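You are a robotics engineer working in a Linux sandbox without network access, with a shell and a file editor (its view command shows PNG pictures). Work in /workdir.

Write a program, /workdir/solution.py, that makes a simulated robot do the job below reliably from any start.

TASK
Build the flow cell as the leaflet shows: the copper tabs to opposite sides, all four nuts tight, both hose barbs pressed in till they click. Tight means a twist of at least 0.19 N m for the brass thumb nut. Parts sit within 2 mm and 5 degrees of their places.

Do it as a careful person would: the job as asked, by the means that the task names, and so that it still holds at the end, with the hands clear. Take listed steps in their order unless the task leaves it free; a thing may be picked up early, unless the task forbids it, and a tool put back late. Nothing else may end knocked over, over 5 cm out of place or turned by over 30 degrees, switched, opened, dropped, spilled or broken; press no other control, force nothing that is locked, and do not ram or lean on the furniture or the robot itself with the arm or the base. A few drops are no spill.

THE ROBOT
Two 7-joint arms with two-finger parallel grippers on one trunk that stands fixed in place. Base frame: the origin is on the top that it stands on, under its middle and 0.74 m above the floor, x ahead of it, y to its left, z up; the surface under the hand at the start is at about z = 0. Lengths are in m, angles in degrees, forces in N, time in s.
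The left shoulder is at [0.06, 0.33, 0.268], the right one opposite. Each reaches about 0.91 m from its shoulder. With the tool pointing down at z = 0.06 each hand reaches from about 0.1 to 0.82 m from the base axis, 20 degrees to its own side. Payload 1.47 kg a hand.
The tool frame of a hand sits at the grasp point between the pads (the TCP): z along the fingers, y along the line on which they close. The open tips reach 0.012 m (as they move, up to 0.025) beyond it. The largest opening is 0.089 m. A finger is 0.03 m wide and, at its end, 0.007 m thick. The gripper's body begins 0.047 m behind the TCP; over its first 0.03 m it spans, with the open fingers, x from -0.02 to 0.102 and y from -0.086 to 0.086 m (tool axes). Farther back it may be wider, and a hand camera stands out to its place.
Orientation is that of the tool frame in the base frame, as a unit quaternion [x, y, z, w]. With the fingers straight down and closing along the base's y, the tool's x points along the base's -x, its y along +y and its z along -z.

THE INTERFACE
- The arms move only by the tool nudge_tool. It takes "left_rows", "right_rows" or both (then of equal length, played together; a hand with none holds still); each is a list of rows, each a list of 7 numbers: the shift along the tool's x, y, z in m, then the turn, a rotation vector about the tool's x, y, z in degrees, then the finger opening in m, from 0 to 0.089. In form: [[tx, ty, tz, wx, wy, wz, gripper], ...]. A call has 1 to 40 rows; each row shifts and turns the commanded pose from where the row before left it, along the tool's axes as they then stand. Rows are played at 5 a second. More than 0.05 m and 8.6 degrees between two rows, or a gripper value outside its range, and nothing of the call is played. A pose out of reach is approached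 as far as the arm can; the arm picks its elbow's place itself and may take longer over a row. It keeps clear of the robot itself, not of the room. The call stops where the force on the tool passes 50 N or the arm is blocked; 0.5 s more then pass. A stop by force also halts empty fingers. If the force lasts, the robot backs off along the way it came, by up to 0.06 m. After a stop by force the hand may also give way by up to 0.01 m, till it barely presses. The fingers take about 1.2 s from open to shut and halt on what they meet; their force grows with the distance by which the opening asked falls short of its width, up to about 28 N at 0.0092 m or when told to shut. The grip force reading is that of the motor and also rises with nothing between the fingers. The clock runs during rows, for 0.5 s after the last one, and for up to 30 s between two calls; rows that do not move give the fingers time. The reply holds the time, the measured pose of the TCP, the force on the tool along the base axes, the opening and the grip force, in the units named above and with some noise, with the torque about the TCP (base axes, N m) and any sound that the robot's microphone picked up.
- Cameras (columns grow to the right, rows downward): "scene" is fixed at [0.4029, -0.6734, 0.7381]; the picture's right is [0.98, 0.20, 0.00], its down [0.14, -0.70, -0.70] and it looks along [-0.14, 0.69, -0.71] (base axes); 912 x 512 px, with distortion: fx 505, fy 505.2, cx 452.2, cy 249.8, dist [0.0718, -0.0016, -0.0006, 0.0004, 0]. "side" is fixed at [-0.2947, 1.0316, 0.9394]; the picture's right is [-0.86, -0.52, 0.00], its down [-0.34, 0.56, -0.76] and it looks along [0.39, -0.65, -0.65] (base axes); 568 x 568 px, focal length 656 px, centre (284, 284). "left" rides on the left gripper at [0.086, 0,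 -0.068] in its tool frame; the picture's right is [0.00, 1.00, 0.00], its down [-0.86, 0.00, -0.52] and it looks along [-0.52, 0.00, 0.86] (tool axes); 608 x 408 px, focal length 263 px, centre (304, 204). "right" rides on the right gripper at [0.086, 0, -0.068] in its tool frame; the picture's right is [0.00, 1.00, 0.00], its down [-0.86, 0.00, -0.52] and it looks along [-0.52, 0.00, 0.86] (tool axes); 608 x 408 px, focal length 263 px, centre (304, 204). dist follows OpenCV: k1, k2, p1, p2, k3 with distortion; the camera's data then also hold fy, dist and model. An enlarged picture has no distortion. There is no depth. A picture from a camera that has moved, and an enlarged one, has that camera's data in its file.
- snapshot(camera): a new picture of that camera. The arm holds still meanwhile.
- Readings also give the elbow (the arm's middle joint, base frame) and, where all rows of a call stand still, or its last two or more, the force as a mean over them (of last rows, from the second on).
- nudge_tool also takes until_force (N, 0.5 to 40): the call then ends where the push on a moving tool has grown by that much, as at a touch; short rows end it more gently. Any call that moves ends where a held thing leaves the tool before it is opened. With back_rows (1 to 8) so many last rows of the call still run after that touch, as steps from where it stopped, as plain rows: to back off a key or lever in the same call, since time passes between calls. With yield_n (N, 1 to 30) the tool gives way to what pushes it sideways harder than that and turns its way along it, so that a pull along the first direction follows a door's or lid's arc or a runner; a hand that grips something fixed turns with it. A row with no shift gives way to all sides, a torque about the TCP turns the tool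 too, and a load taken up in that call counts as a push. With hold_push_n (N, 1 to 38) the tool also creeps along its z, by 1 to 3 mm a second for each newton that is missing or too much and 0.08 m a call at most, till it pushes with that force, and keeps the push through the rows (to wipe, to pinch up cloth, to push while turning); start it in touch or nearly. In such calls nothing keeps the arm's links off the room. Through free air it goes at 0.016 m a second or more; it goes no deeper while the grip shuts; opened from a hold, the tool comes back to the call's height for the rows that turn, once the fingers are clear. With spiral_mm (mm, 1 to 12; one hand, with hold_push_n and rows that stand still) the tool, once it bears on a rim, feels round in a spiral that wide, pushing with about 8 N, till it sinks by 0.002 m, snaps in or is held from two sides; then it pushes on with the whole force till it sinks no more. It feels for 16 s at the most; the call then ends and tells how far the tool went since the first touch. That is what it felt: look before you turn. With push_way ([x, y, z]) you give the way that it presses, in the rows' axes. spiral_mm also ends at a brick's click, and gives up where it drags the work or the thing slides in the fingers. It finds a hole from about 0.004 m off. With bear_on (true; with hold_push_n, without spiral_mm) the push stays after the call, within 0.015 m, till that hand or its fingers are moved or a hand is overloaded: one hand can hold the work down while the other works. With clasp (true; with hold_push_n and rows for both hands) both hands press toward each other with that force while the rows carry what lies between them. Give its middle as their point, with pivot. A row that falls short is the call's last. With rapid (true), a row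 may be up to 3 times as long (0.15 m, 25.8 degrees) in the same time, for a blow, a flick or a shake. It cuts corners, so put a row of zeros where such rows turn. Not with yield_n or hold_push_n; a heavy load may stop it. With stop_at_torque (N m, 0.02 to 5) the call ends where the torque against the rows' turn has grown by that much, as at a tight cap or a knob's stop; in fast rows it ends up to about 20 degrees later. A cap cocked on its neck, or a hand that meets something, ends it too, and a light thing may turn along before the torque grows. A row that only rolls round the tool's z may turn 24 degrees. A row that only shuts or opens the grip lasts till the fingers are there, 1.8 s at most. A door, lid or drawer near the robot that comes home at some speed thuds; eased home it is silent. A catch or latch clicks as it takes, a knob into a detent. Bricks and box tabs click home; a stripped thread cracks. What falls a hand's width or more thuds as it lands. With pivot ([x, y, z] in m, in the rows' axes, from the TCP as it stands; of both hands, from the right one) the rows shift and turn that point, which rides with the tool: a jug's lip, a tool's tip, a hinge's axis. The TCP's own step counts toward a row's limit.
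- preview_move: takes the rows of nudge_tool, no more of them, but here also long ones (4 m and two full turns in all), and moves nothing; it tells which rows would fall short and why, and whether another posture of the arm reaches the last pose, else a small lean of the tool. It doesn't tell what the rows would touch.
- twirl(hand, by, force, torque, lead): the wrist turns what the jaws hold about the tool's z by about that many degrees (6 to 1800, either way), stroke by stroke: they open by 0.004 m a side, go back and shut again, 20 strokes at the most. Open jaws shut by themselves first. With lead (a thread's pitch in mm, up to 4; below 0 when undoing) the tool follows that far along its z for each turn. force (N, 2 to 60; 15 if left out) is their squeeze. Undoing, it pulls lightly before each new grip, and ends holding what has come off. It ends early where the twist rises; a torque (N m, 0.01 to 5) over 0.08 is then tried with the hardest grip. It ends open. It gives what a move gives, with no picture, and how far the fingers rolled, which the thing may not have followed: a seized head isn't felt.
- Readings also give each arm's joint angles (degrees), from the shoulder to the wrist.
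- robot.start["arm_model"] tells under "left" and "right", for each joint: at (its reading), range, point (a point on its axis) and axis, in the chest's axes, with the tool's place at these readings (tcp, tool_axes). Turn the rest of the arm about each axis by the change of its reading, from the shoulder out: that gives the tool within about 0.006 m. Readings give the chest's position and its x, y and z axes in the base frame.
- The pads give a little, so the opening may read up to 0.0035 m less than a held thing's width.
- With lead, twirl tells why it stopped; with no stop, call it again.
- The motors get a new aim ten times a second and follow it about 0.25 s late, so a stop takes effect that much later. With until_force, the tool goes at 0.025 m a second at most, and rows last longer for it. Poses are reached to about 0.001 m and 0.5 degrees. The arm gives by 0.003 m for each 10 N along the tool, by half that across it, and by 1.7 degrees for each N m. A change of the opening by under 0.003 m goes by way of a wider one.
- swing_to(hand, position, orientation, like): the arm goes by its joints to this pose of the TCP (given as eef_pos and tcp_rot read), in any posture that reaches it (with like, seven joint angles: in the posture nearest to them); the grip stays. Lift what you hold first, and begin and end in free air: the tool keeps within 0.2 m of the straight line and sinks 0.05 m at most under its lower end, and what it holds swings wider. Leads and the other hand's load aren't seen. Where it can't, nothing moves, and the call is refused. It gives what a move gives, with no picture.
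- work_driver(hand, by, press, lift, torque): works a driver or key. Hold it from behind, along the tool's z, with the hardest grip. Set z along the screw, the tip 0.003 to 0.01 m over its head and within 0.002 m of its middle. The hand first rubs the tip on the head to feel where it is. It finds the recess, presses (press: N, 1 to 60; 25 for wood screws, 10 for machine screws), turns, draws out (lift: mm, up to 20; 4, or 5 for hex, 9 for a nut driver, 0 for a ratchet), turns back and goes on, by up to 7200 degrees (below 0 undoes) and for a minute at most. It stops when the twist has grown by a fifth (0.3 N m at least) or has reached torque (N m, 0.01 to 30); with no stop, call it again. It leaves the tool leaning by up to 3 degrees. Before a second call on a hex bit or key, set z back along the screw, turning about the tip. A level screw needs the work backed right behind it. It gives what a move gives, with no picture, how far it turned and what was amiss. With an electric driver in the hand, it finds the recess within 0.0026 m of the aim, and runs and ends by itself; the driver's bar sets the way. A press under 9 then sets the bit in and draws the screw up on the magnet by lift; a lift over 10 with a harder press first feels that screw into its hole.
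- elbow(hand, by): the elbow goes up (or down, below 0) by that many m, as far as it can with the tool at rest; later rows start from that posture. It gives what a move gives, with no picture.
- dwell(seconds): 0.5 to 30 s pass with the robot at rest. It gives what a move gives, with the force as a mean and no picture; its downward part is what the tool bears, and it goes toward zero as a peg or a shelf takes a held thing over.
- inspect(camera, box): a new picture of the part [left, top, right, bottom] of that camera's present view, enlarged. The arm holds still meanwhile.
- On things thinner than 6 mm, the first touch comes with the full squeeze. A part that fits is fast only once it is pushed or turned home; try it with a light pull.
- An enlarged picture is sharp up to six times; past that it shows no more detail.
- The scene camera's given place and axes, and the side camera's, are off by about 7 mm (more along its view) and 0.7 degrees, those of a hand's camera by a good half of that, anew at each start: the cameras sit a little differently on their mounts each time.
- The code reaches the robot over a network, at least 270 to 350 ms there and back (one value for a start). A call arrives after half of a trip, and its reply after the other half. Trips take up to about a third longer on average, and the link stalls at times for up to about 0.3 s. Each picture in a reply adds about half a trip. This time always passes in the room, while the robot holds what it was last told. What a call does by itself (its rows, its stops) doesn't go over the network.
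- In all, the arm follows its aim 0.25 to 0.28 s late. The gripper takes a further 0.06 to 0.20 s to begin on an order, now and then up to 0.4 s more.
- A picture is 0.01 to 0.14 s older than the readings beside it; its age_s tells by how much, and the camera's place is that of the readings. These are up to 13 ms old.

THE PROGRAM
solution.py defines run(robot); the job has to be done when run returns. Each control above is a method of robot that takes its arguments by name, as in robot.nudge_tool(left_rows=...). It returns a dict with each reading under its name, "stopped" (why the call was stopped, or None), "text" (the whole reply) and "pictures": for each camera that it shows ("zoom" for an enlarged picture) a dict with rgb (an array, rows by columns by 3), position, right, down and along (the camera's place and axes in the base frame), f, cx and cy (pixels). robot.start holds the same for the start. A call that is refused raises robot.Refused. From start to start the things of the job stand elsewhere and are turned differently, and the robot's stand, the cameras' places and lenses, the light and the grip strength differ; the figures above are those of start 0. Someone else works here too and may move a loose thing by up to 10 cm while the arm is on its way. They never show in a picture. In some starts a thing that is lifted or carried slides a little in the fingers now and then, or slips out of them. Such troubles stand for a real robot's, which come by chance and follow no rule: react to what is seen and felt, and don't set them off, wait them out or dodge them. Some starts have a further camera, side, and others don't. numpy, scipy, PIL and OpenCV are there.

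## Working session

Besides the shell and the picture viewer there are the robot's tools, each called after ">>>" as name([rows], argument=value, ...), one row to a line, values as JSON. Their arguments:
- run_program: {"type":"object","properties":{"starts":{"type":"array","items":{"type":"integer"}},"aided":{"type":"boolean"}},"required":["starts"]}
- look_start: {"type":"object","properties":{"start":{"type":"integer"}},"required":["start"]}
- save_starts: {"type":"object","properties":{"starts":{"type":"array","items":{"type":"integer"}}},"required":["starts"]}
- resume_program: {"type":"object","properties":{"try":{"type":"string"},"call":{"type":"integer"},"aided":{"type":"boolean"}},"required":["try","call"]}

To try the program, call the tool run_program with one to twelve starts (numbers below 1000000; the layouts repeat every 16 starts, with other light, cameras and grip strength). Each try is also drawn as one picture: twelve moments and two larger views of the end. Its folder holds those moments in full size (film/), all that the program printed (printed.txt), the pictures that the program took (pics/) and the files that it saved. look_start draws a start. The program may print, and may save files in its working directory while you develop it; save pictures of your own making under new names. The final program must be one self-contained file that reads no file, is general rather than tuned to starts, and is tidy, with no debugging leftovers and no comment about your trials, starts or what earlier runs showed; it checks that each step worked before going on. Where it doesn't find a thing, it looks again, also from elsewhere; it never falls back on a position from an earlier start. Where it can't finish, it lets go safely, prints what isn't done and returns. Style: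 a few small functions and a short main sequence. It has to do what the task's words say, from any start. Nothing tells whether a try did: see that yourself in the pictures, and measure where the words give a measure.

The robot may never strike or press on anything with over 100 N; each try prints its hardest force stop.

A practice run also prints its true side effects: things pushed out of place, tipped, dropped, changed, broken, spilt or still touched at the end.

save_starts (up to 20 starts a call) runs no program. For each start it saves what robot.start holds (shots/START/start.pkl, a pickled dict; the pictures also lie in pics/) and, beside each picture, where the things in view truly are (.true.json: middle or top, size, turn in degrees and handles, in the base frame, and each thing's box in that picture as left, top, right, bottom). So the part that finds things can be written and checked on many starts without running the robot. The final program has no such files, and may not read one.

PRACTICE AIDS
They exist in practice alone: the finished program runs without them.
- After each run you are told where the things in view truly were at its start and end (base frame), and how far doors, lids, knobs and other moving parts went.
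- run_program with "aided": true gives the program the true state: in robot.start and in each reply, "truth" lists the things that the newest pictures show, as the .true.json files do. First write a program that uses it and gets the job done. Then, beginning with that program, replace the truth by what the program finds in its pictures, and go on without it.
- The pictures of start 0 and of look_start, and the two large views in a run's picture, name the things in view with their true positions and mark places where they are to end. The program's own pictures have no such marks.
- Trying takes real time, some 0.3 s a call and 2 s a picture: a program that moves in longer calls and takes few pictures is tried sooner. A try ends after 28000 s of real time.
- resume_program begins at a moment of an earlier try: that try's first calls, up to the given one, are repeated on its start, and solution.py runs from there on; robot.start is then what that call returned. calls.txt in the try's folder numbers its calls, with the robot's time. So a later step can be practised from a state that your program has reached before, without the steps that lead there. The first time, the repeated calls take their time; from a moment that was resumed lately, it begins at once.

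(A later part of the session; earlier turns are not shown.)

View /workdir/v/a.png

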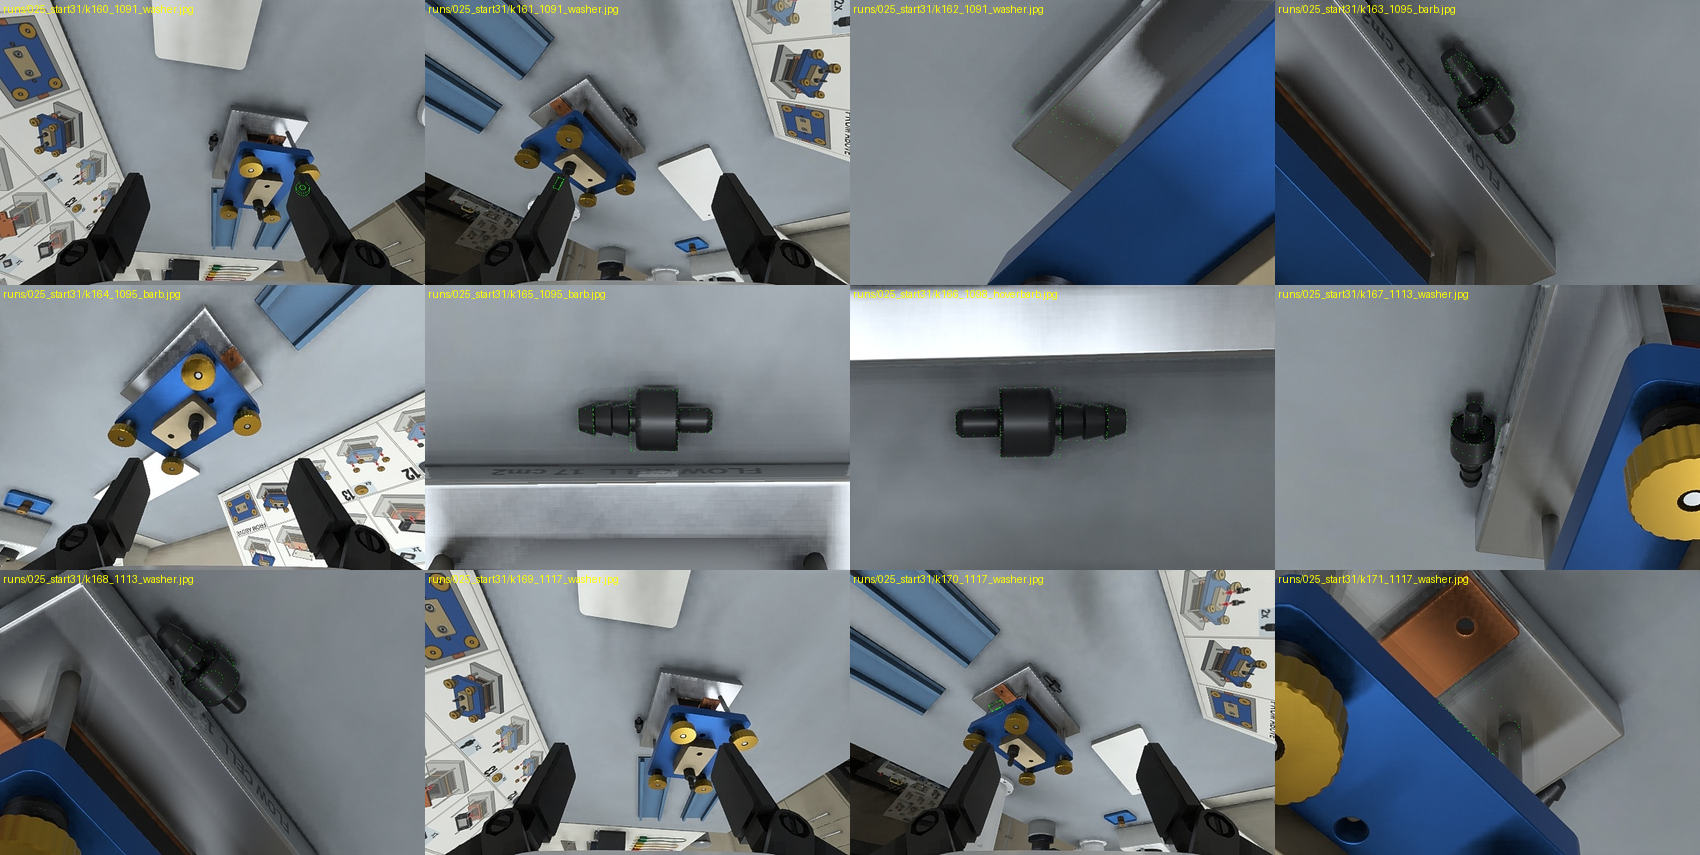

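```bash
cd /workdir && wc -l src/*.py && cat src/a_geometry.py src/b_vision.py
```

```text
  189 src/a_geometry.py
  189 src/b_vision.py
  175 src/c_finding.py
  204 src/d_arm.py
  221 src/e_bench.py
  459 src/f_steps.py
   52 src/g_main.py
 1489 total
"""Builds the flow cell of the leaflet: nine plates, four washers, four nuts, two hose barbs.

Both hand cameras are calibrated on the cell's base. Every part is found by colour, measured by
fitting its outline to close pictures, measured again in the hand, put in by touch and checked.
"""
from collections import namedtuple
from contextlib import suppress
from functools import cached_property, lru_cache
from itertools import product

import cv2
import numpy as np
from scipy.spatial.transform import Rotation


class Trouble(Exception):
    """A step did not work out."""


class Refusal(Trouble):
    """The robot would not do what it was asked."""


class Astray(Trouble):
    """The base is not where it was."""


# ---------------------------------------------------------------- shapes and poses

X, Y, Z = np.eye(3)


def mm(*rows):
    """Rounded prisms: x, y, half length, half width, corner radius, bottom, top."""
    return np.array(rows, float).reshape(-1, 7) / 1000


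def disc(radius, bottom, top, x=0, y=0):
    return x, y, radius, radius, radius, bottom, top


def sheet(thickness):
    return 0, 0, 44, 26, 3, 0, thickness


def pin_holes(thickness):
    return [disc(2.9, 0, thickness, *pin) for pin in PINS]


PINS = [(35.2, 0), (-35.2, 0)]
STUDS = [(52.4, 33.2), (-52.4, -33.2), (52.4, -33.2), (-52.4, 33.2)]
PORTS = [(17, 0), (-17, 0)]
SOLIDS = {
    'base': mm((0, 0, 74.8, 54.4, 0, 0, 15.6), (0, 0, 44, 26, 0, 15.6, 19),
               *[disc(2.4, 19, 69, *pin) for pin in PINS], *[disc(3, 15.6, 94.5, *stud) for stud in STUDS]),
    'collector': mm(sheet(3), (59, 0, 15, 10, 0, 0, 3)),
    'graphite': mm(sheet(12)),
    'gasket': mm(sheet(2.5)),
    'membrane': mm(sheet(4)),
    'insulator': mm(sheet(5)),
    'end plate': mm((0, 0, 65, 45, 6, 0, 12), (0, 0, 30, 17, 3, 12, 26)),
    'washer': mm(disc(8, 0, 8)),
    'nut': mm(disc(12.8, 4, 13), disc(8, 0, 4)),
    'barb': mm(disc(7, 9, 21), disc(2.6, 0, 9), disc(3.6, 21, 30.6), disc(2.6, 30.6, 34.5)),
}
HOLES = {
    'collector': mm(*pin_holes(3), disc(2, 0, 3, 65)),
    'graphite': mm(*pin_holes(12)),
    'gasket': mm(*pin_holes(2.5), (0, 0, 25, 17, 0, 0, 2.5)),
    'membrane': mm(*pin_holes(4), (0, 0, 23, 15, 0, 3.5, 4)),
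    'insulator': mm(*pin_holes(5)),
    'end plate': mm(*pin_holes(12), *[disc(3.7, 0, 12, *stud) for stud in STUDS], *[disc(2.7, 12, 26, *port) for port in PORTS]),
    'washer': mm(disc(3.4, 0, 8)),
    'nut': mm(disc(3.3, 0, 13)),
}
ROUND = ('washer', 'nut', 'barb')


def unit(v):
    return v / np.maximum(np.linalg.norm(v, axis=-1, keepdims=True), 1e-12)


def rot(axis, degrees):
    """Rotation matrices about the x, y or z axis."""
    angle = np.radians(np.asarray(degrees, float))
    i = 'xyz'.index(axis)
    j, k = (i + 1) % 3, (i + 2) % 3
    R = np.zeros(angle.shape + (3, 3))
    R[..., i, i] = 1
    R[..., j, j] = R[..., k, k] = np.cos(angle)
    R[..., k, j], R[..., j, k] = np.sin(angle), -np.sin(angle)
    return R


def turned(vector):
    return Rotation.from_rotvec(vector).as_matrix()


def turn_of(R):
    return Rotation.from_matrix(R).as_rotvec()


class Pose:
    """A frame: its origin p and its axes, the columns of R."""

    def __init__(self, p=(0, 0, 0), R=np.eye(3)):
        self.p, self.R = np.array(p, float), np.array(R, float)

    def __matmul__(self, other):
        return Pose(self.out(other.p), self.R @ other.R)

    def __add__(self, shift):
        return Pose(self.p + shift, self.R)

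    def inverse(self):
        return Pose(-self.p @ self.R, self.R.T)

    def out(self, points):
        return np.asarray(points) @ self.R.T + self.p

    def into(self, points):
        return (points - self.p) @ self.R

    def nudged(self, twist):
        return Pose(self.p + twist[:3], turned(twist[3:]) @ self.R)

    @property
    def yaw(self):
        return np.degrees(np.arctan2(self.R[1, 0], self.R[0, 0]))

    @property
    def tilt(self):
        return np.degrees(np.arccos(min(1, abs(self.R[2, 2]))))


def apart(a, b):
    """The level distance of two poses."""
    return np.linalg.norm((a.p - b.p)[:2])


def distance(prisms, points):
    """The signed distance from points to the nearest of some prisms."""
    x, y, a, b, r, bottom, top = prisms.T
    u, v = np.abs(points[..., :1] - x) - a + r, np.abs(points[..., 1:2] - y) - b + r
    side = np.hypot(np.maximum(u, 0), np.maximum(v, 0)) + np.minimum(np.maximum(u, v), 0) - r
    rise = np.maximum(bottom - points[..., 2:], points[..., 2:] - top)
    return (np.hypot(np.maximum(side, 0), np.maximum(rise, 0)) + np.minimum(np.maximum(side, rise), 0)).min(-1)


def corners(prisms):
    return np.array([(x + i * a, y + j * b, z) for x, y, a, b, _, *ends in prisms
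                     for i, j, z in product((1, -1), (1, -1), ends)])


@lru_cache(None)
def rim(prism):
    """Points round a prism's outline with their outward normals."""
    x, y, a, b, r = prism[:5]
    points, normals = [], []
    for k, (sx, sy) in enumerate(((1, 1), (-1, 1), (-1, -1), (1, -1))):
        corner = np.array([x + sx * (a - r), y + sy * (b - r), 0])
        for angle in 90 * (k + np.linspace(0, 1, 2 * int(3 + r * 300) + 1)[1::2]) if r else ():
            normals.append(rot('z', angle) @ X)
            points.append(corner + r * normals[-1])
        normal, length = rot('z', 90 * k + 90) @ X, 2 * ((a, b)[k % 2] - r)
        for s in np.linspace(0, length, 2 * int(length / .0025) + 1)[1::2]:
            normals.append(normal)
            points.append(corner + r * normal + s * np.cross(Z, normal))
    return np.array(points), np.array(normals)


@lru_cache(None)
def cloud(kind):
    """Points all over a shape."""
    points = []
    for prism in SOLIDS[kind]:
        outline, centre = rim(tuple(prism))[0][::2], prism[:2] @ [X, Y]
        points += [outline + height * Z for height in np.arange(prism[6], prism[5] - 1e-6, -.012)]
        points += [centre + (outline - centre) * s + prism[6] * Z for s in np.arange(0, 1, .007 / prism[3])]
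    return np.concatenate(points)


def middle(kind):
    return SOLIDS[kind][:, 6].max() / 2 * Z


def levelled(pose):
    """A pose set level, if it is nearly so."""
    return Pose(pose.p, rot('z', pose.yaw)) if pose.R[2, 2] > .996 else pose


# ---------------------------------------------------------------- pictures

class Lens:
    """What is known of a hand's camera: how it really sits, and the bench top's tint in it."""

    def __init__(self):
        self.error, self.tint = Pose(), np.zeros(2)


class View:
    """A picture of a hand's camera, with the finger frames that may hide things in it."""

    def __init__(self, picture, lens, fingers=()):
        axes = Rotation.from_matrix(np.c_[picture['right'], picture['down'], picture['along']]).as_matrix()
        self.told, self.lens, self.fingers = Pose(picture['position'], axes), lens, fingers
        self.f, self.centre = picture['f'], np.array([picture['cx'], picture['cy']]) - .5
        self.rgb = picture['rgb']

    @property
    def camera(self):
        return self.told @ self.lens.error

    def project(self, points):
        q = self.camera.into(points)
        return self.f * q[..., :2] / np.maximum(q[..., 2:], 1e-3) + self.centre

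    def inside(self, uv, margin=2):
        return np.all((uv > margin) & (uv < np.array(self.rgb.shape[1::-1]) - 1 - margin), -1)

    @cached_property
    def shades(self):
        return cv2.GaussianBlur(np.log(self.rgb.astype(np.float32) + 25), (0, 0), .7)

    @cached_property
    def colours(self):
        """Red over green, green over blue and brightness, as logarithms."""
        light = np.log(cv2.GaussianBlur(self.rgb.astype(np.float32), (0, 0), .5) + 8)
        return np.dstack([-np.diff(light), light.max(2)])

    @cached_property
    def tones(self):
        """The colours against that of the bench top."""
        seen = self.bench_samples()
        seen = seen[np.argsort(np.linalg.norm(seen[:, :2] - self.lens.tint, axis=1))[:len(seen) // 3]]
        return self.colours - np.float32([*self.lens.tint, np.median(seen[:, 2])])

    @cached_property
    def unmasked(self):
        """Where the picture shows something other than the gripper."""
        mask = np.ones(self.rgb.shape[:2], np.float32)
        mask[int(.92 * len(mask)):] = 0
        for frame, prisms in self.fingers:
            for prism in prisms:
                paint(mask, self.project(frame.out(corners(prism[None] + mm((0, 0, 3, 3, 0, -3, 3))))), 0)
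        return mask

    def trust(self, points):
        """How well a grid of points shows: near, in the open, and neither in the glare nor at a graze."""
        uv, ray = self.project(points), self.camera.p - points
        reach = np.linalg.norm(ray, axis=-1)
        slant = np.interp(np.degrees(np.arccos(ray[..., 2] / reach)), (24, 41, 55, 62), (.03, 1, 1, 0))
        return self.inside(uv) * sample(self.unmasked, uv) * slant / reach

    def bench_samples(self):
        points = level((.3, self.camera.p[1]), (.25, .5), .005)
        return sample(self.colours, self.project(points))[self.trust(points) > .5]


def level(middle, half, step):
    """A grid of points on the bench top."""
    x, y = (np.arange(m - h, m + h, step) for m, h in zip(middle, half))
    return np.stack(np.meshgrid(x, y, [0], indexing='ij'), -1)[:, :, 0]


def sample(image, uv):
    uv = uv.astype(np.float32)
    return cv2.remap(image, uv[..., 0], uv[..., 1], cv2.INTER_LINEAR, borderMode=cv2.BORDER_REPLICATE)


def paint(image, uv, value):
    cv2.fillConvexPoly(image, cv2.convexHull(uv.astype(np.int32)), float(value))


def contour(kind, eye):
    """The edges of a shape as seen from eye: points, tangents, outward normals, and if they are skyline."""
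    edges = []
    for prism in SOLIDS[kind]:
        points, normals = rim(tuple(prism))
        tangents, faces = np.cross(Z, normals), np.sum((eye - points) * normals, 1) > 0
        for end, out in ((prism[5], -1), (prism[6], 1)):
            shown = out * (eye[2] - end) > 0
            edges.append([column[faces | shown] for column in (points + end * Z, tangents, normals + out * Z, faces != shown)])
        heights = np.linspace(prism[5], prism[6], 2 * int((prism[6] - prism[5]) / .002) + 1)[1::2, None] * Z
        for i in np.flatnonzero(faces != np.roll(faces, 1)) if prism[4] == prism[2] else ():
            normal, ones = unit(normals[i] + normals[i - 1]), np.ones((len(heights), 1))
            edges.append((prism[:2] @ [X, Y] + prism[4] * normal + heights, ones * Z, ones * normal, ones[:, 0] > 0))
    for prism in HOLES.get(kind, ()):
        points, normals = rim(tuple(prism))
        end = prism[6] if eye[2] > prism[5] else prism[5]
        edges.append((points + end * Z, np.cross(Z, normals), -normals, np.zeros(len(points), bool)))
    return [np.concatenate(column) for column in zip(*edges)]


def hidden(points, eye, prisms):
    """Which points lie behind some prisms."""
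    steps = np.r_[.001, .002:.02:.002, .02:.11:.004][:, None]
    return distance(prisms, points[:, None] + unit(eye - points)[:, None] * steps).min(1) < -.0002


def visible_edges(kind, pose, view, covers=()):
    """The edges of a thing that a view shows, in the thing's frame."""
    eye = view.camera.p
    edges = contour(kind, pose.into(eye))
    world = pose.out(edges[0])
    seen = view.inside(view.project(world)) & ~hidden(edges[0], pose.into(eye), SOLIDS[kind])
    for frame, prisms in (*view.fingers, *covers):
        seen &= ~hidden(frame.into(world), frame.into(eye), prisms)
    return [column[seen] for column in edges]


def edge_offsets(view, image, pose, edges, reach):
    """How far (m) the picture's edges lie from the given ones, their strength, and how a shift shows."""
    points = pose.out(edges[0])
    uv, q = view.project(points), view.camera.into(points)
    across = unit(view.project(pose.out(edges[0] + 1e-4 * edges[1])) - uv)[:, ::-1] * [1, -1]
    across *= np.sign(np.sum((view.project(pose.out(edges[0] + 1e-4 * edges[2])) - uv) * across, 1))[:, None]
    pixel = q[:, 2] / view.f
    span = max(reach / np.median(pixel), 1.5)
    steps = np.arange(-np.ceil(span) - 2, np.ceil(span) + 3)
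    profile = sample(image, uv[:, None] + across[:, None] * steps[:, None])
    slope = profile[:, :-2] - profile[:, 2:]
    slope = np.linalg.norm(slope, axis=2) if image.ndim == 3 else np.maximum(slope, 0)
    before, middle, after = slope[:, :-2], slope[:, 1:-1], slope[:, 2:]
    peaks = np.sqrt(middle) * (middle > before) * (middle >= after) * np.exp(-.7 * (steps[2:-2] / span) ** 2)
    best = np.arange(len(uv)), peaks.argmax(1)
    fine = .5 * (after - before)[best] / np.maximum((2 * middle - before - after)[best], 1e-6)
    strength = np.where(peaks[best] > 0, middle[best], 0)
    pull = np.c_[across, -np.sum(across * q[:, :2], 1) / q[:, 2]]
    return (steps[2:-2][best[1]] + np.clip(fine, -1, 1)) * pixel, strength, pull, pixel


FREE = np.array([.05, .05, .05, .5, .5, .5])
FLAT = np.array([.05, .05, 1e-5, 1e-5, 1e-5, .5])
NEAR = np.array([.001, .001, .001, 1e-5, 1e-5, .015])
LEVEL = np.array([.003, .003, .0002, .02, .02, .02])
UPRIGHT = np.array([.0002, .0002, .005, 1e-5, 1e-5, 1e-5])
FINE = (.002, .0015, .001, .001, .0006, .0006, .0005)


def fit(kind, pose, views, give=FREE, reaches=FINE, images=None, covers=(), lens=None):
    """Fits a shape's edges to views; gives its pose and the share of edges that were met.

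    give tells how far each of the six freedoms may stray. With images, the skyline is fitted to
    these likeness maps instead. With lens, the error of that camera's mount is fitted too.
    """
    start, share = pose, 0
    shown = images or [view.shades for view in views]
    edges = [visible_edges(kind, pose, view, covers) for view in views]
    edges = [[column[e[3]] for column in e] if images else e for e in edges]
    least = .4 * len(views) * len(contour(kind, X + Z)[0]) * (kind != 'base')
    prior = 1 / np.r_[give, np.repeat((.005, .01) if lens else (1e-6, 1e-6), 3)] ** 2
    for reach in reaches:
        rows = []
        for view, image, edge in zip(views, shown, edges):
            if len(edge[0]):
                offset, strength, pull, pixel = edge_offsets(view, image, pose, edge, reach)
                points, camera = pose.out(edge[0]), view.camera
                push = pull @ camera.R.T
                rows.append(np.c_[offset, strength, pixel, push, np.cross(points - pose.p, push),
                                  -pull, -np.cross(camera.into(points), pull)])
        if not rows:
            return pose, 0
        offset, strength, pixel, jacobian = np.split(np.concatenate(rows), [1, 2, 3], 1)
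        offset, strength, pixel = offset[:, 0], strength[:, 0], pixel[:, 0]
        error = lens.error if lens else Pose()
        drift = np.r_[pose.p - start.p, turn_of(pose.R @ start.R.T), error.p, turn_of(error.R)]
        step = np.zeros(12)
        for scale in (reach, reach / 2, reach / 4, reach / 4):
            scale = np.maximum(scale, .5 * pixel)
            weight = np.minimum(strength / .15, 1) / (1 + ((offset - jacobian @ step) / scale) ** 2) ** 2 / (3 * scale) ** 2
            weighted = jacobian.T * weight
            step = np.linalg.solve(weighted @ jacobian + np.diag(prior), weighted @ offset - prior * drift)
        pose = pose.nudged(step[:6])
        if lens:
            lens.error = lens.error @ Pose(step[6:9], turned(step[9:]))
        share = np.sum((np.abs(offset) < np.maximum(.0004, pixel)) & (strength > .06)) / max(len(offset), least)
    return pose, share
```

```bash
cd /workdir && cat src/c_finding.py src/d_arm.py
```

```text
# ---------------------------------------------------------------- finding things by colour

CELL = .0025
DARK, WHITE = ((-.1, .06), (-.12, .04), (-3, -.7)), ((0, .08), (-.02, .08), (.35, 2))
COLOURS = {'collector': ((.35, .62), (.38, .6), (-.8, 1)), 'gasket': ((.7, 1.1), (.05, .3), (-.5, 1)),
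           'membrane': ((.1, .33), (.75, 1.4), (-.3, 1)), 'nut': ((.1, .33), (.75, 1.4), (-.7, 1)),
           'end plate': ((-.8, -.5), (-.65, -.45), (-.7, 1)), 'graphite': DARK, 'washer': DARK, 'barb': DARK,
           'insulator': WHITE, 'base': WHITE,
           'rack': ((-.45, -.2), (-.36, -.15), (-1, .3)), 'bench': ((0, 0), (0, 0), (-.25, .15))}
SECTIONS = {'base': .018, 'graphite': .01, 'end plate': .01, 'washer': .005, 'nut': .008, 'barb': .015}
WINDOWS = {'gasket': (.025, .017), 'membrane': (.023, .015), 'end plate': (.03, .017)}


def likeness(view, *kinds):
    """How much each pixel looks like one of some kinds of things, from 0 to 1."""
    likes = []
    for kind in kinds:
        low, high = np.float32(COLOURS[kind]).T
        slack = np.float32([.05, .05, .2] if kind == 'bench' else [.1, .15, .25])
        likes.append(np.exp(-np.sum((np.maximum(np.maximum(low - view.tones, view.tones - high), 0) / slack) ** 2, -1)))
    return np.max(likes, 0)


def overlay(views, points, *kinds):
    """The likeness of a grid of points, as all views together have it."""
    trust = np.array([view.trust(points) for view in views])
    likes = [sample(likeness(view, *kinds), view.project(points)) for view in views]
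    return np.float32(np.sum(trust * likes, 0) / (trust.sum(0) + .01))


@lru_cache(None)
def template(kind, yaw):
    """A filter that answers to the cross section of a part."""
    steps, height = CELL * np.arange(-36, 37), SECTIONS.get(kind, .002)
    points = np.stack(np.meshgrid(steps, steps, [height], indexing='ij'), -1)[:, :, 0] @ rot('z', yaw)
    gap = distance(SOLIDS[kind][(SOLIDS[kind][:, 5] < height) & (height < SOLIDS[kind][:, 6])], points)
    window = np.all(np.abs(points[..., :2]) < WINDOWS.get(kind, 0), -1)
    solid, ring = (gap < 0) & ~window, (gap > .005) & (gap < .013) | window
    return np.float32(solid / solid.sum() - 1.5 * ring / ring.sum())


def spot(kind, views, grid, heights=(0, .013)):
    """The places of a kind of thing on a part of the bench, the likeliest first, each with its score."""
    tried, scores, found = [], [], []
    for height in heights:
        likes, factor = overlay(views, grid + (height + SECTIONS.get(kind, .002)) * Z, kind), 1
        if COLOURS[kind] is DARK and kind in ROUND:
            stem = cv2.dilate(overlay(views, grid + (height + .03) * Z, kind), np.ones((3, 3)))
            factor = .5 + stem if kind == 'barb' else 1 - stem * (len(views) > 1)
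        for yaw in range(0, 1 if kind in ROUND else 360 if kind == 'collector' else 180, 6):
            tried.append(Pose(height * Z, rot('z', yaw)))
            scores.append(cv2.filter2D(likes, -1, template(kind, yaw)) * factor)
    best, which = np.max(scores, 0), np.argmax(scores, 0)
    if kind in (*ROUND, 'base') and max(heights) < .02:
        best *= 1 - np.minimum(4 * cv2.blur(overlay(views, grid, 'rack', 'end plate'), (25, 25) if kind in ROUND else (51, 51)), .7)
    while best.max() > .12 and len(found) < 40:
        at = np.unravel_index(best.argmax(), best.shape)
        found.append((best[at], tried[which[at]] + grid[at]))
        best[np.linalg.norm(grid - grid[at], axis=2) < (.02 if kind in ROUND else .05)] = 0
    return found


@lru_cache(None)
def skin(kind):
    """The coloured surface of a shape as small patches: their places from its middle, and their normals times their areas."""
    solids = SOLIDS[kind]
    points = np.random.default_rng(0).uniform(corners(solids).min(0), corners(solids).max(0), (90000, 3))
    points = points[(np.abs(distance(solids, points) + .0003) < .0003) & np.any(np.abs(points[:, :2]) > WINDOWS.get(kind, 0), 1)]
    normals = unit(np.stack([distance(solids, points + 1e-5 * axis) - distance(solids, points) for axis in (X, Y, Z)], 1))
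    patches = np.unique(np.c_[points / (.002 + solids[0, 2] / 6), normals].round(), axis=0, return_inverse=True)[1].ravel()
    members = patches == np.flatnonzero(np.bincount(patches) > len(points) / 1000)[:, None]
    return members @ points / members.sum(1, keepdims=True) - middle(kind), members @ normals / len(points)


def evidence(view, kind, known):
    """How much each pixel speaks for a stray part; big patches and known things of its colour don't."""
    like, same = likeness(view, kind), np.zeros(view.rgb.shape[:2], np.uint8)
    for thing in sorted(known, key=lambda thing: thing.pose.p[2]):
        for prism in SOLIDS[thing.kind][:2]:
            paint(same, view.project(thing.pose.out(corners(prism[None]))), COLOURS[thing.kind][:2] == COLOURS[kind][:2])
    size = 1000 * SOLIDS[kind][0, 2]
    speaks = 1.8 * like - .8 - cv2.blur(like, (int(4 * size) + 20,) * 2)
    speaks = np.where(cv2.dilate(same, np.ones((5, 5))), np.minimum(speaks, 0), speaks) * view.unmasked
    return np.pad(cv2.GaussianBlur(speaks, (0, 0), .5 + size / 20)[1:-1, 1:-1], 1)


def hunt(kind, views, known, near):
    """The likeliest poses of a part that may lie, lean or stand anyhow, found by its colour."""
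    maps, (points, normals), chance = [evidence(view, kind, known) for view in views], skin(kind), np.random.default_rng(0)

    def score(p, R):
        world = p[:, None] + points @ R.transpose(0, 2, 1)
        total = 50 * np.minimum(world[..., 2].min(1), 0) - .3 * np.linalg.norm((p - near)[:, :2], axis=1)
        for view, image in zip(views, maps):
            ray = view.camera.p - p
            areas = np.maximum((unit(ray)[:, None] @ R)[:, 0] @ normals.T, 0) * .06 / np.sum(ray ** 2, 1, keepdims=True)
            total += np.sum(areas * sample(image, view.project(world)), 1)
        return total

    grid = np.concatenate([level(near[:2], (.17, .17), .005) + z * Z for z in np.arange(.002, .11, .005)])
    seeds = grid.reshape(-1, 3)[np.argsort(-sum(sample(image, view.project(grid)) for image, view in zip(maps, views)).ravel())[:600]]
    p, R, size = np.repeat(seeds, 8, 0), Rotation.random(8 * len(seeds), 0).as_matrix(), SOLIDS[kind][0, 2]
    best = np.argsort(-score(p, R))
    for count, spread in zip(np.geomspace(400, 20, 60).astype(int), np.geomspace(.5, .04, 60)):
        twists = chance.normal(size=(12 * count, 6)) * chance.uniform(size=(12 * count, 1)) * spread
        twists[::12] = 0
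        p, R = np.repeat(p[best[:count]], 12, 0) + size * twists[:, :3] / 2, np.repeat(R[best[:count]], 12, 0) @ turned(twists[:, 3:])
        scores = score(p, R)
        best = scores.reshape(-1, 12).argmax(1) + np.arange(0, len(p), 12)
        best = best[np.argsort(-scores[best])]
    found = []
    for i in best:
        pose = Pose(p[i] - R[i] @ middle(kind), R[i])
        if all(distance(SOLIDS[kind], other.into(pose.out(cloud(kind)))).max() > size / 5 for _, other in found):
            found.append((scores[i], pose))
    return found


def polish(kind, pose, views, covers, tries, give=FREE):
    """Fits a shape's edges, beginning again near the best pose so far till nearly all of them are met."""
    best, chance, size = fit(kind, pose, views, give, covers=covers), np.random.default_rng(0), np.abs(cloud(kind)).max()
    spread = np.minimum(give, (.002 if kind in ROUND else .006) * np.repeat((1, 1 / size), 3))
    for attempt in range(tries):
        if best[1] > (.7 if kind in ('barb', 'base') else .8):
            break
        pose = best[0].nudged(chance.normal(size=6) * chance.integers(2, size=6) * spread) if attempt else pose
        pose = fit(kind, pose, views, give, (.004, .003, .003, .002), covers=covers)[0]
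        best = max(best, fit(kind, pose, views, give, covers=covers), key=share_of)
    return best


def share_of(fitted):
    return fitted[1]


def estimate(kind, rough, wide, close, covers, askew=False):
    """Fits a part's pose, first to its colour, then to its edges; a round one that may be askew is tried all ways."""
    maps, found = [likeness(view, kind) for view in wide], [polish(kind, rough, close, covers, 1)]
    leans = [rot('y', 180)] + [rot('z', yaw) @ rot('y', tilt) for tilt in (40, 90, 140) for yaw in range(0, 360, 60)]
    for lean in [np.eye(3)] + leans * (askew and kind in ROUND):
        if max(found, key=share_of)[1] < .7 + .1 * askew:
            pose = rough @ Pose(middle(kind) - lean @ middle(kind), lean)
            if len(found) == 1:
                give = FREE if askew or kind not in ROUND else FREE * [1, 1, 1, .01, .01, .01]
                pose = fit(kind, pose, wide, give, (.012, .01, .008, .006, .004, .003, .003), maps, covers)[0]
            found.append(polish(kind, fit(kind, pose, close, give, (.003, .003, .002), covers=covers)[0], close, covers, 1))
    pose, share = polish(kind, max(found, key=share_of)[0], close, covers, 40)
    return righted(kind, pose), share


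def righted(kind, pose):
    """Of the poses in which a shape looks the same, the one with its top up and, if it is round, its y axis level."""
    if pose.R[2, 2] < 0 and kind not in ('nut', 'barb', 'end plate'):
        pose = pose @ Pose(2 * middle(kind), rot('x', 180))
    if kind in ROUND:
        x, y, z = pose.R[:, 2]
        pose = Pose(pose.p, rot('z', np.degrees(np.arctan2(y, x))) @ rot('y', np.degrees(np.arctan2(np.hypot(x, y), z))))
    return pose if kind == 'end plate' else levelled(pose)


def bulky(views, grid):
    """How high the big things round the work may stand: they rise steeply from the bench top that shows."""
    floor = cv2.blur(overlay(views, grid, 'bench', 'rack', 'end plate', 'gasket', 'collector', 'membrane'), (3, 3)) > .45
    labels = cv2.connectedComponents(np.uint8(floor), connectivity=4)[1]
    depth = CELL * cv2.distanceTransform(np.uint8(labels != np.bincount(labels[floor]).argmax()), cv2.DIST_L2, 5)
    near = CELL * cv2.distanceTransform(np.uint8(depth < .064), cv2.DIST_L2, 5) < .09
    return np.minimum(2.4 * depth, .28) * near


def clutter(views, kind, pose):
    """Low things round a part on the bench top: where no view shows that top."""
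    grid = level(pose.p[:2], (.08, .08), CELL) + .005 * Z
    clear = np.max([sample(likeness(view, 'bench'), view.project(grid)) * (view.trust(grid) > .1) for view in views], 0)
    points = grid[(clear < .45) & (pose.out(middle(kind))[2] < middle(kind)[2] + .007)] + .005 * Z
    return points[distance(SOLIDS[kind], pose.into(points)) > .007]
# ---------------------------------------------------------------- arms

UPPER_ARM, FOREARM, WRIST = np.array([(.0525, 0, .293), (.3425, 0, .0775), (.076, 0, -.247)])
OPEN = .089


def down(yaw, lean=0):
    """The tool pointing down, its camera looking toward yaw, leaning about the line on which it closes."""
    return rot('z', yaw) @ np.diag([-1., 1, -1]) @ rot('y', lean)


def wrap(degrees):
    return (degrees + 180) % 360 - 180


def tip(width):
    """How far the finger tips reach beyond the TCP."""
    return np.sqrt(.055 ** 2 - (width / 2 - .009) ** 2) - .03


def fingers(width):
    """The fingers as prisms in the tool frame."""
    half, end = 500 * width, 1000 * tip(width)
    parts = ((3.5, 3.5, end - 10, end), (5.5, 5.5, end - 26, end - 10), (12, 14, -47, end - 26))
    return mm(*[(0, side * (half + y), 15, b, 0, low, high) for side in (1, -1) for y, b, low, high in parts])


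def gripper(width):
    """The fingers, the gripper's body, the camera and the wrist."""
    return np.r_[fingers(width), mm((0, 0, 20, 86, 0, -80, -47), (85, 0, 17, 47, 0, -100, -50),
                                    (30, 0, 68, 45, 20, -140, -72), disc(45, -290, -140))]


def inverse_kinematics(pose):
    """The postures of a right arm with its shoulder at the origin that reach a pose, and their elbows."""
    roll = np.tile(np.arange(-174, 175, 3.), 2)
    side = np.repeat([1, -1], len(roll) // 2)
    hand = pose.R @ np.diag([1., -1, -1]) @ rot('z', roll)
    wrist, axis = pose.p - hand @ WRIST, hand[:, :, 1]
    a, b = np.linalg.norm(UPPER_ARM), np.linalg.norm(FOREARM)
    with np.errstate(invalid='ignore'):
        bend = np.arccos((np.sum(wrist ** 2, 1) - a * a - b * b) / (2 * a * b))
        bend = 90 + np.degrees(bend - np.arctan2(*UPPER_ARM[::-2]) + np.arctan2(*FOREARM[::-2]))
        span = rot('y', 90 - bend) @ UPPER_ARM + FOREARM
        flat = wrist - axis * np.sum(wrist * axis, 1)[:, None]
        cosine = span[:, :1] / np.linalg.norm(flat, axis=1)[:, None]
        along = unit(flat) * cosine + np.cross(axis, unit(flat)) * side[:, None] * np.sqrt(1 - cosine ** 2)
        up = (wrist - along * span[:, :1]) / span[:, 2:]
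        fore = np.stack([along, np.cross(up, along), up], -1)
        upper, M = fore @ rot('y', 90 - bend), fore.transpose(0, 2, 1) @ hand
        angles = np.degrees([np.arctan2(upper[:, 1, 2], upper[:, 0, 2]), np.arccos(np.clip(upper[:, 2, 2], -1, 1)),
                             np.arctan2(upper[:, 2, 1], -upper[:, 2, 0]), np.radians(bend),
                             np.arctan2(M[:, 2, 1], M[:, 1, 1]), np.arctan2(M[:, 0, 2], M[:, 0, 0]) + np.pi / 2,
                             np.radians(roll)]).T
        angles = np.r_[angles, angles * [1, -1, 1, 1, 1, 1, 1] + [180, 0, 180, 0, 0, 0, 0]]
        return wrap(angles), np.tile(upper @ UPPER_ARM, (2, 1))


class Hand:
    """One arm with its gripper and its camera."""

    def __init__(self, robot, name):
        self.robot, self.name, self.lens = robot, name, Lens()
        model, self.picture = robot.start['arm_model'][name], robot.start['pictures'][name]
        self.shoulder = np.add(robot.start['chest position'], model['point'][0])
        self.limits = np.array(model['range']).T
        self.side = 1 if name == 'left' else -1
        self.read(robot.start)
        self.aim, self.grip, self.clicked = self.pose, min(self.width, OPEN), False
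        self.mount = self.pose.inverse() @ View(self.picture, self.lens).told

    def read(self, reply):
        own = {key.split('_', 1)[1]: value for key, value in reply.items() if key.startswith(self.name + '_')}
        self.pose = Pose(own['eef_pos'], Rotation.from_quat(own['tcp_rot']).as_matrix())
        self.joints, self.elbow = np.array(own['joint angles']), np.array(own['elbow'])
        self.width, self.force = own['gripper_width'], np.array(own['ft_force'])

    def call(self, control, aim=None, **arguments):
        """Uses a control that moves the arm, and keeps track of the pose that the arm was told."""
        try:
            reply = getattr(self.robot, control)(**arguments)
        except self.robot.Refused as refusal:
            raise Refusal(f'{control} was refused: {refusal}')
        self.read(reply)
        self.clicked = 'snap' in str(reply.get('heard'))
        if aim is None or reply['stopped']:
            aim = self.pose
        self.aim = aim.nudged(.35 * np.r_[self.pose.p - aim.p, turn_of(self.pose.R @ aim.R.T)])
        if 'left the tool' in str(reply['stopped']):
            raise Trouble('it slipped out of the fingers')
        return reply

    def postures(self, pose):
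        """The postures that reach a pose, the easiest first, and how awkward they are."""
        angles, elbows = inverse_kinematics(pose + -self.shoulder)
        angles[:, ::2] *= -self.side
        with np.errstate(invalid='ignore'):
            margins = np.minimum(angles - self.limits[0], self.limits[1] - angles)
            fine = (margins.min(1) > 3) & (angles[:, 3] < 154) & (elbows[:, 2] > -.02)
        angles, margins, elbows = angles[fine], margins[fine], elbows[fine]
        cost = np.sum(np.maximum(1 - margins / 25, 0) ** 2, 1) * 3 + (.3 - elbows[:, 2]) * 3
        cost += np.abs(angles[:, 4]) / 90 + np.abs(angles[:, 2]) / 200
        return angles[np.argsort(cost)], np.sort(cost)

    def strain(self, *poses):
        """How awkward the hardest of some poses is."""
        return max(min(self.postures(pose)[1], default=np.inf) for pose in poses)

    def rows(self, path, step, turn=8.5):
        """The rows that lead along a path, each with the pose that it ends in."""
        rows, at = [], self.aim
        for goal in path:
            shift, angle = goal.p - at.p, turn_of(at.R.T @ goal.R)
            count = int(max(np.linalg.norm(shift) / step, np.degrees(np.linalg.norm(angle)) / turn) + 1)
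            for _ in range(count):
                row = [*(shift @ at.R / count).tolist(), *np.degrees(angle / count).tolist(), self.grip]
                at = Pose(at.p + shift / count, at.R @ turned(angle / count))
                rows.append((row, at))
        return rows

    def hindrance(self, *path):
        """What keeps the arm from getting along a path from where it stands, if anything."""
        text = self.robot.preview_move(**{self.name + '_rows': [row for row, _ in self.rows(path, 1, 170)]})['text']
        note('preview', text[:400]) if 'every row is in reach' not in text else None  #D
        return None if 'every row is in reach' in text else text

    def move(self, *path, step=.045, **options):
        """Goes straight from pose to pose; tells why it stopped, if it did."""
        rows = self.rows([*path, path[-1]], step)
        for first in range(0, len(rows), 40):
            batch, poses = zip(*rows[first:first + 40])
            reply = self.call('nudge_tool', poses[-1], **{self.name + '_rows': list(batch)}, **options)
            if reply['stopped']:
                return reply['stopped']

    def shift(self, *path, step=.045):
        """A move through free air, which nothing should stop."""
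        stopped = self.move(*path, step=step)
        if stopped:
            raise Trouble(f'the {self.name} hand was {stopped}')

    def rub(self, centre, radius, twist=0):
        """Goes to and fro through centre in ever shorter strokes, each in another direction."""
        sizes = np.linspace(1, .3, 14)
        self.shift(centre, *[Pose(centre.p + rot('z', 164 * i) @ X * radius * size, rot('z', (-1) ** i * twist * size) @ centre.R)
                             for i, size in enumerate(sizes)], centre, step=.0022)

        self.grip = float(np.clip(opening, 0, OPEN))
        self.call('nudge_tool', self.aim, **{self.name + '_rows': [[0] * 6 + [self.grip]] * 2})

    def swing(self, pose, posture):
        """Changes the arm's posture on the way to a pose, in stages so that the tool strays little."""
        joints, route = self.joints, self.route(pose)
        stages = int(np.abs(posture - joints).max() / 70) + 1
        for stage in range(1, stages + 1):
            goal = route[(len(route) - 1) * stage // stages]
            like = joints + (posture - joints) * stage / stages
            if self.call('swing_to', goal, hand=self.name, position=goal.p.tolist(), like=like.tolist(),
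                         orientation=Rotation.from_matrix(goal.R).as_quat().tolist())['stopped']:
                raise Trouble(f'the {self.name} arm met something')

    def bearing(self, pose):
        return np.degrees(np.arctan2(*(pose.p - self.shoulder)[1::-1]))

    def route(self, goal):
        """A way to goal: round the arm's column, the wrist turning the way that it has room."""
        start = self.aim
        sweep = self.bearing(goal) - self.bearing(start)
        spin = wrap(goal.yaw - start.yaw) + np.array([0, 360, -360])
        spin = spin[np.argmin(np.abs(self.joints[6] + self.side * (spin - sweep)))]
        lean = turn_of(start.R.T @ rot('z', -spin) @ goal.R)
        least = min(.27, apart(start, Pose(self.shoulder)), apart(goal, Pose(self.shoulder)))
        path = []
        for s in np.linspace(0, 1, 2 + int(max(apart(start, goal) / .04, np.hypot(spin, np.degrees(np.linalg.norm(lean))) / 8))):
            p = start.p * (1 - s) + goal.p * s
            out = (p - self.shoulder) * [1, 1, 0]
            p += unit(out) * max(least - np.linalg.norm(out), 0)
            path.append(Pose(p, rot('z', spin * s) @ start.R @ turned(lean * s)))
        return path

    def tucked(self, pose):
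        """A pose drawn up and in toward the arm's column, where the arm has room to swing."""
        out = (pose.p - self.shoulder) * [1, 1, 0]
        return Pose(self.shoulder + unit(out) * np.clip(np.linalg.norm(out), .23, .34) - .02 * Z, pose.R)

    def facing(self, target, yaw, slant, reach):
        """The tool pose whose camera sees target toward yaw, slant degrees from straight down."""
        R = down(yaw, np.degrees(np.arccos(self.mount.R[2, 2])) - slant)
        return Pose(target - R @ self.mount.out(reach * Z), R)

    def look(self, points=None):
        """Takes a picture, enlarged round some points if they are given."""
        if points is None:
            picture = self.robot.snapshot(camera=self.name)['pictures'][self.name]
        else:
            frame = View(self.picture, self.lens)
            frame.told = self.pose @ self.mount
            uv, size = frame.project(points), np.array(frame.rgb.shape[1::-1])
            half = size / 2 * np.clip(np.max((np.ptp(uv, axis=0) + 30) / size), 1 / 5, 1)
            middle = np.clip((uv.min(0) + uv.max(0)) / 2, half, size - half)
            box = np.r_[middle - half, middle + half].tolist()
            picture = self.robot.inspect(camera=self.name, box=box)['pictures']['zoom']
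        return View(picture, self.lens, [(self.pose, fingers(self.width))])
```

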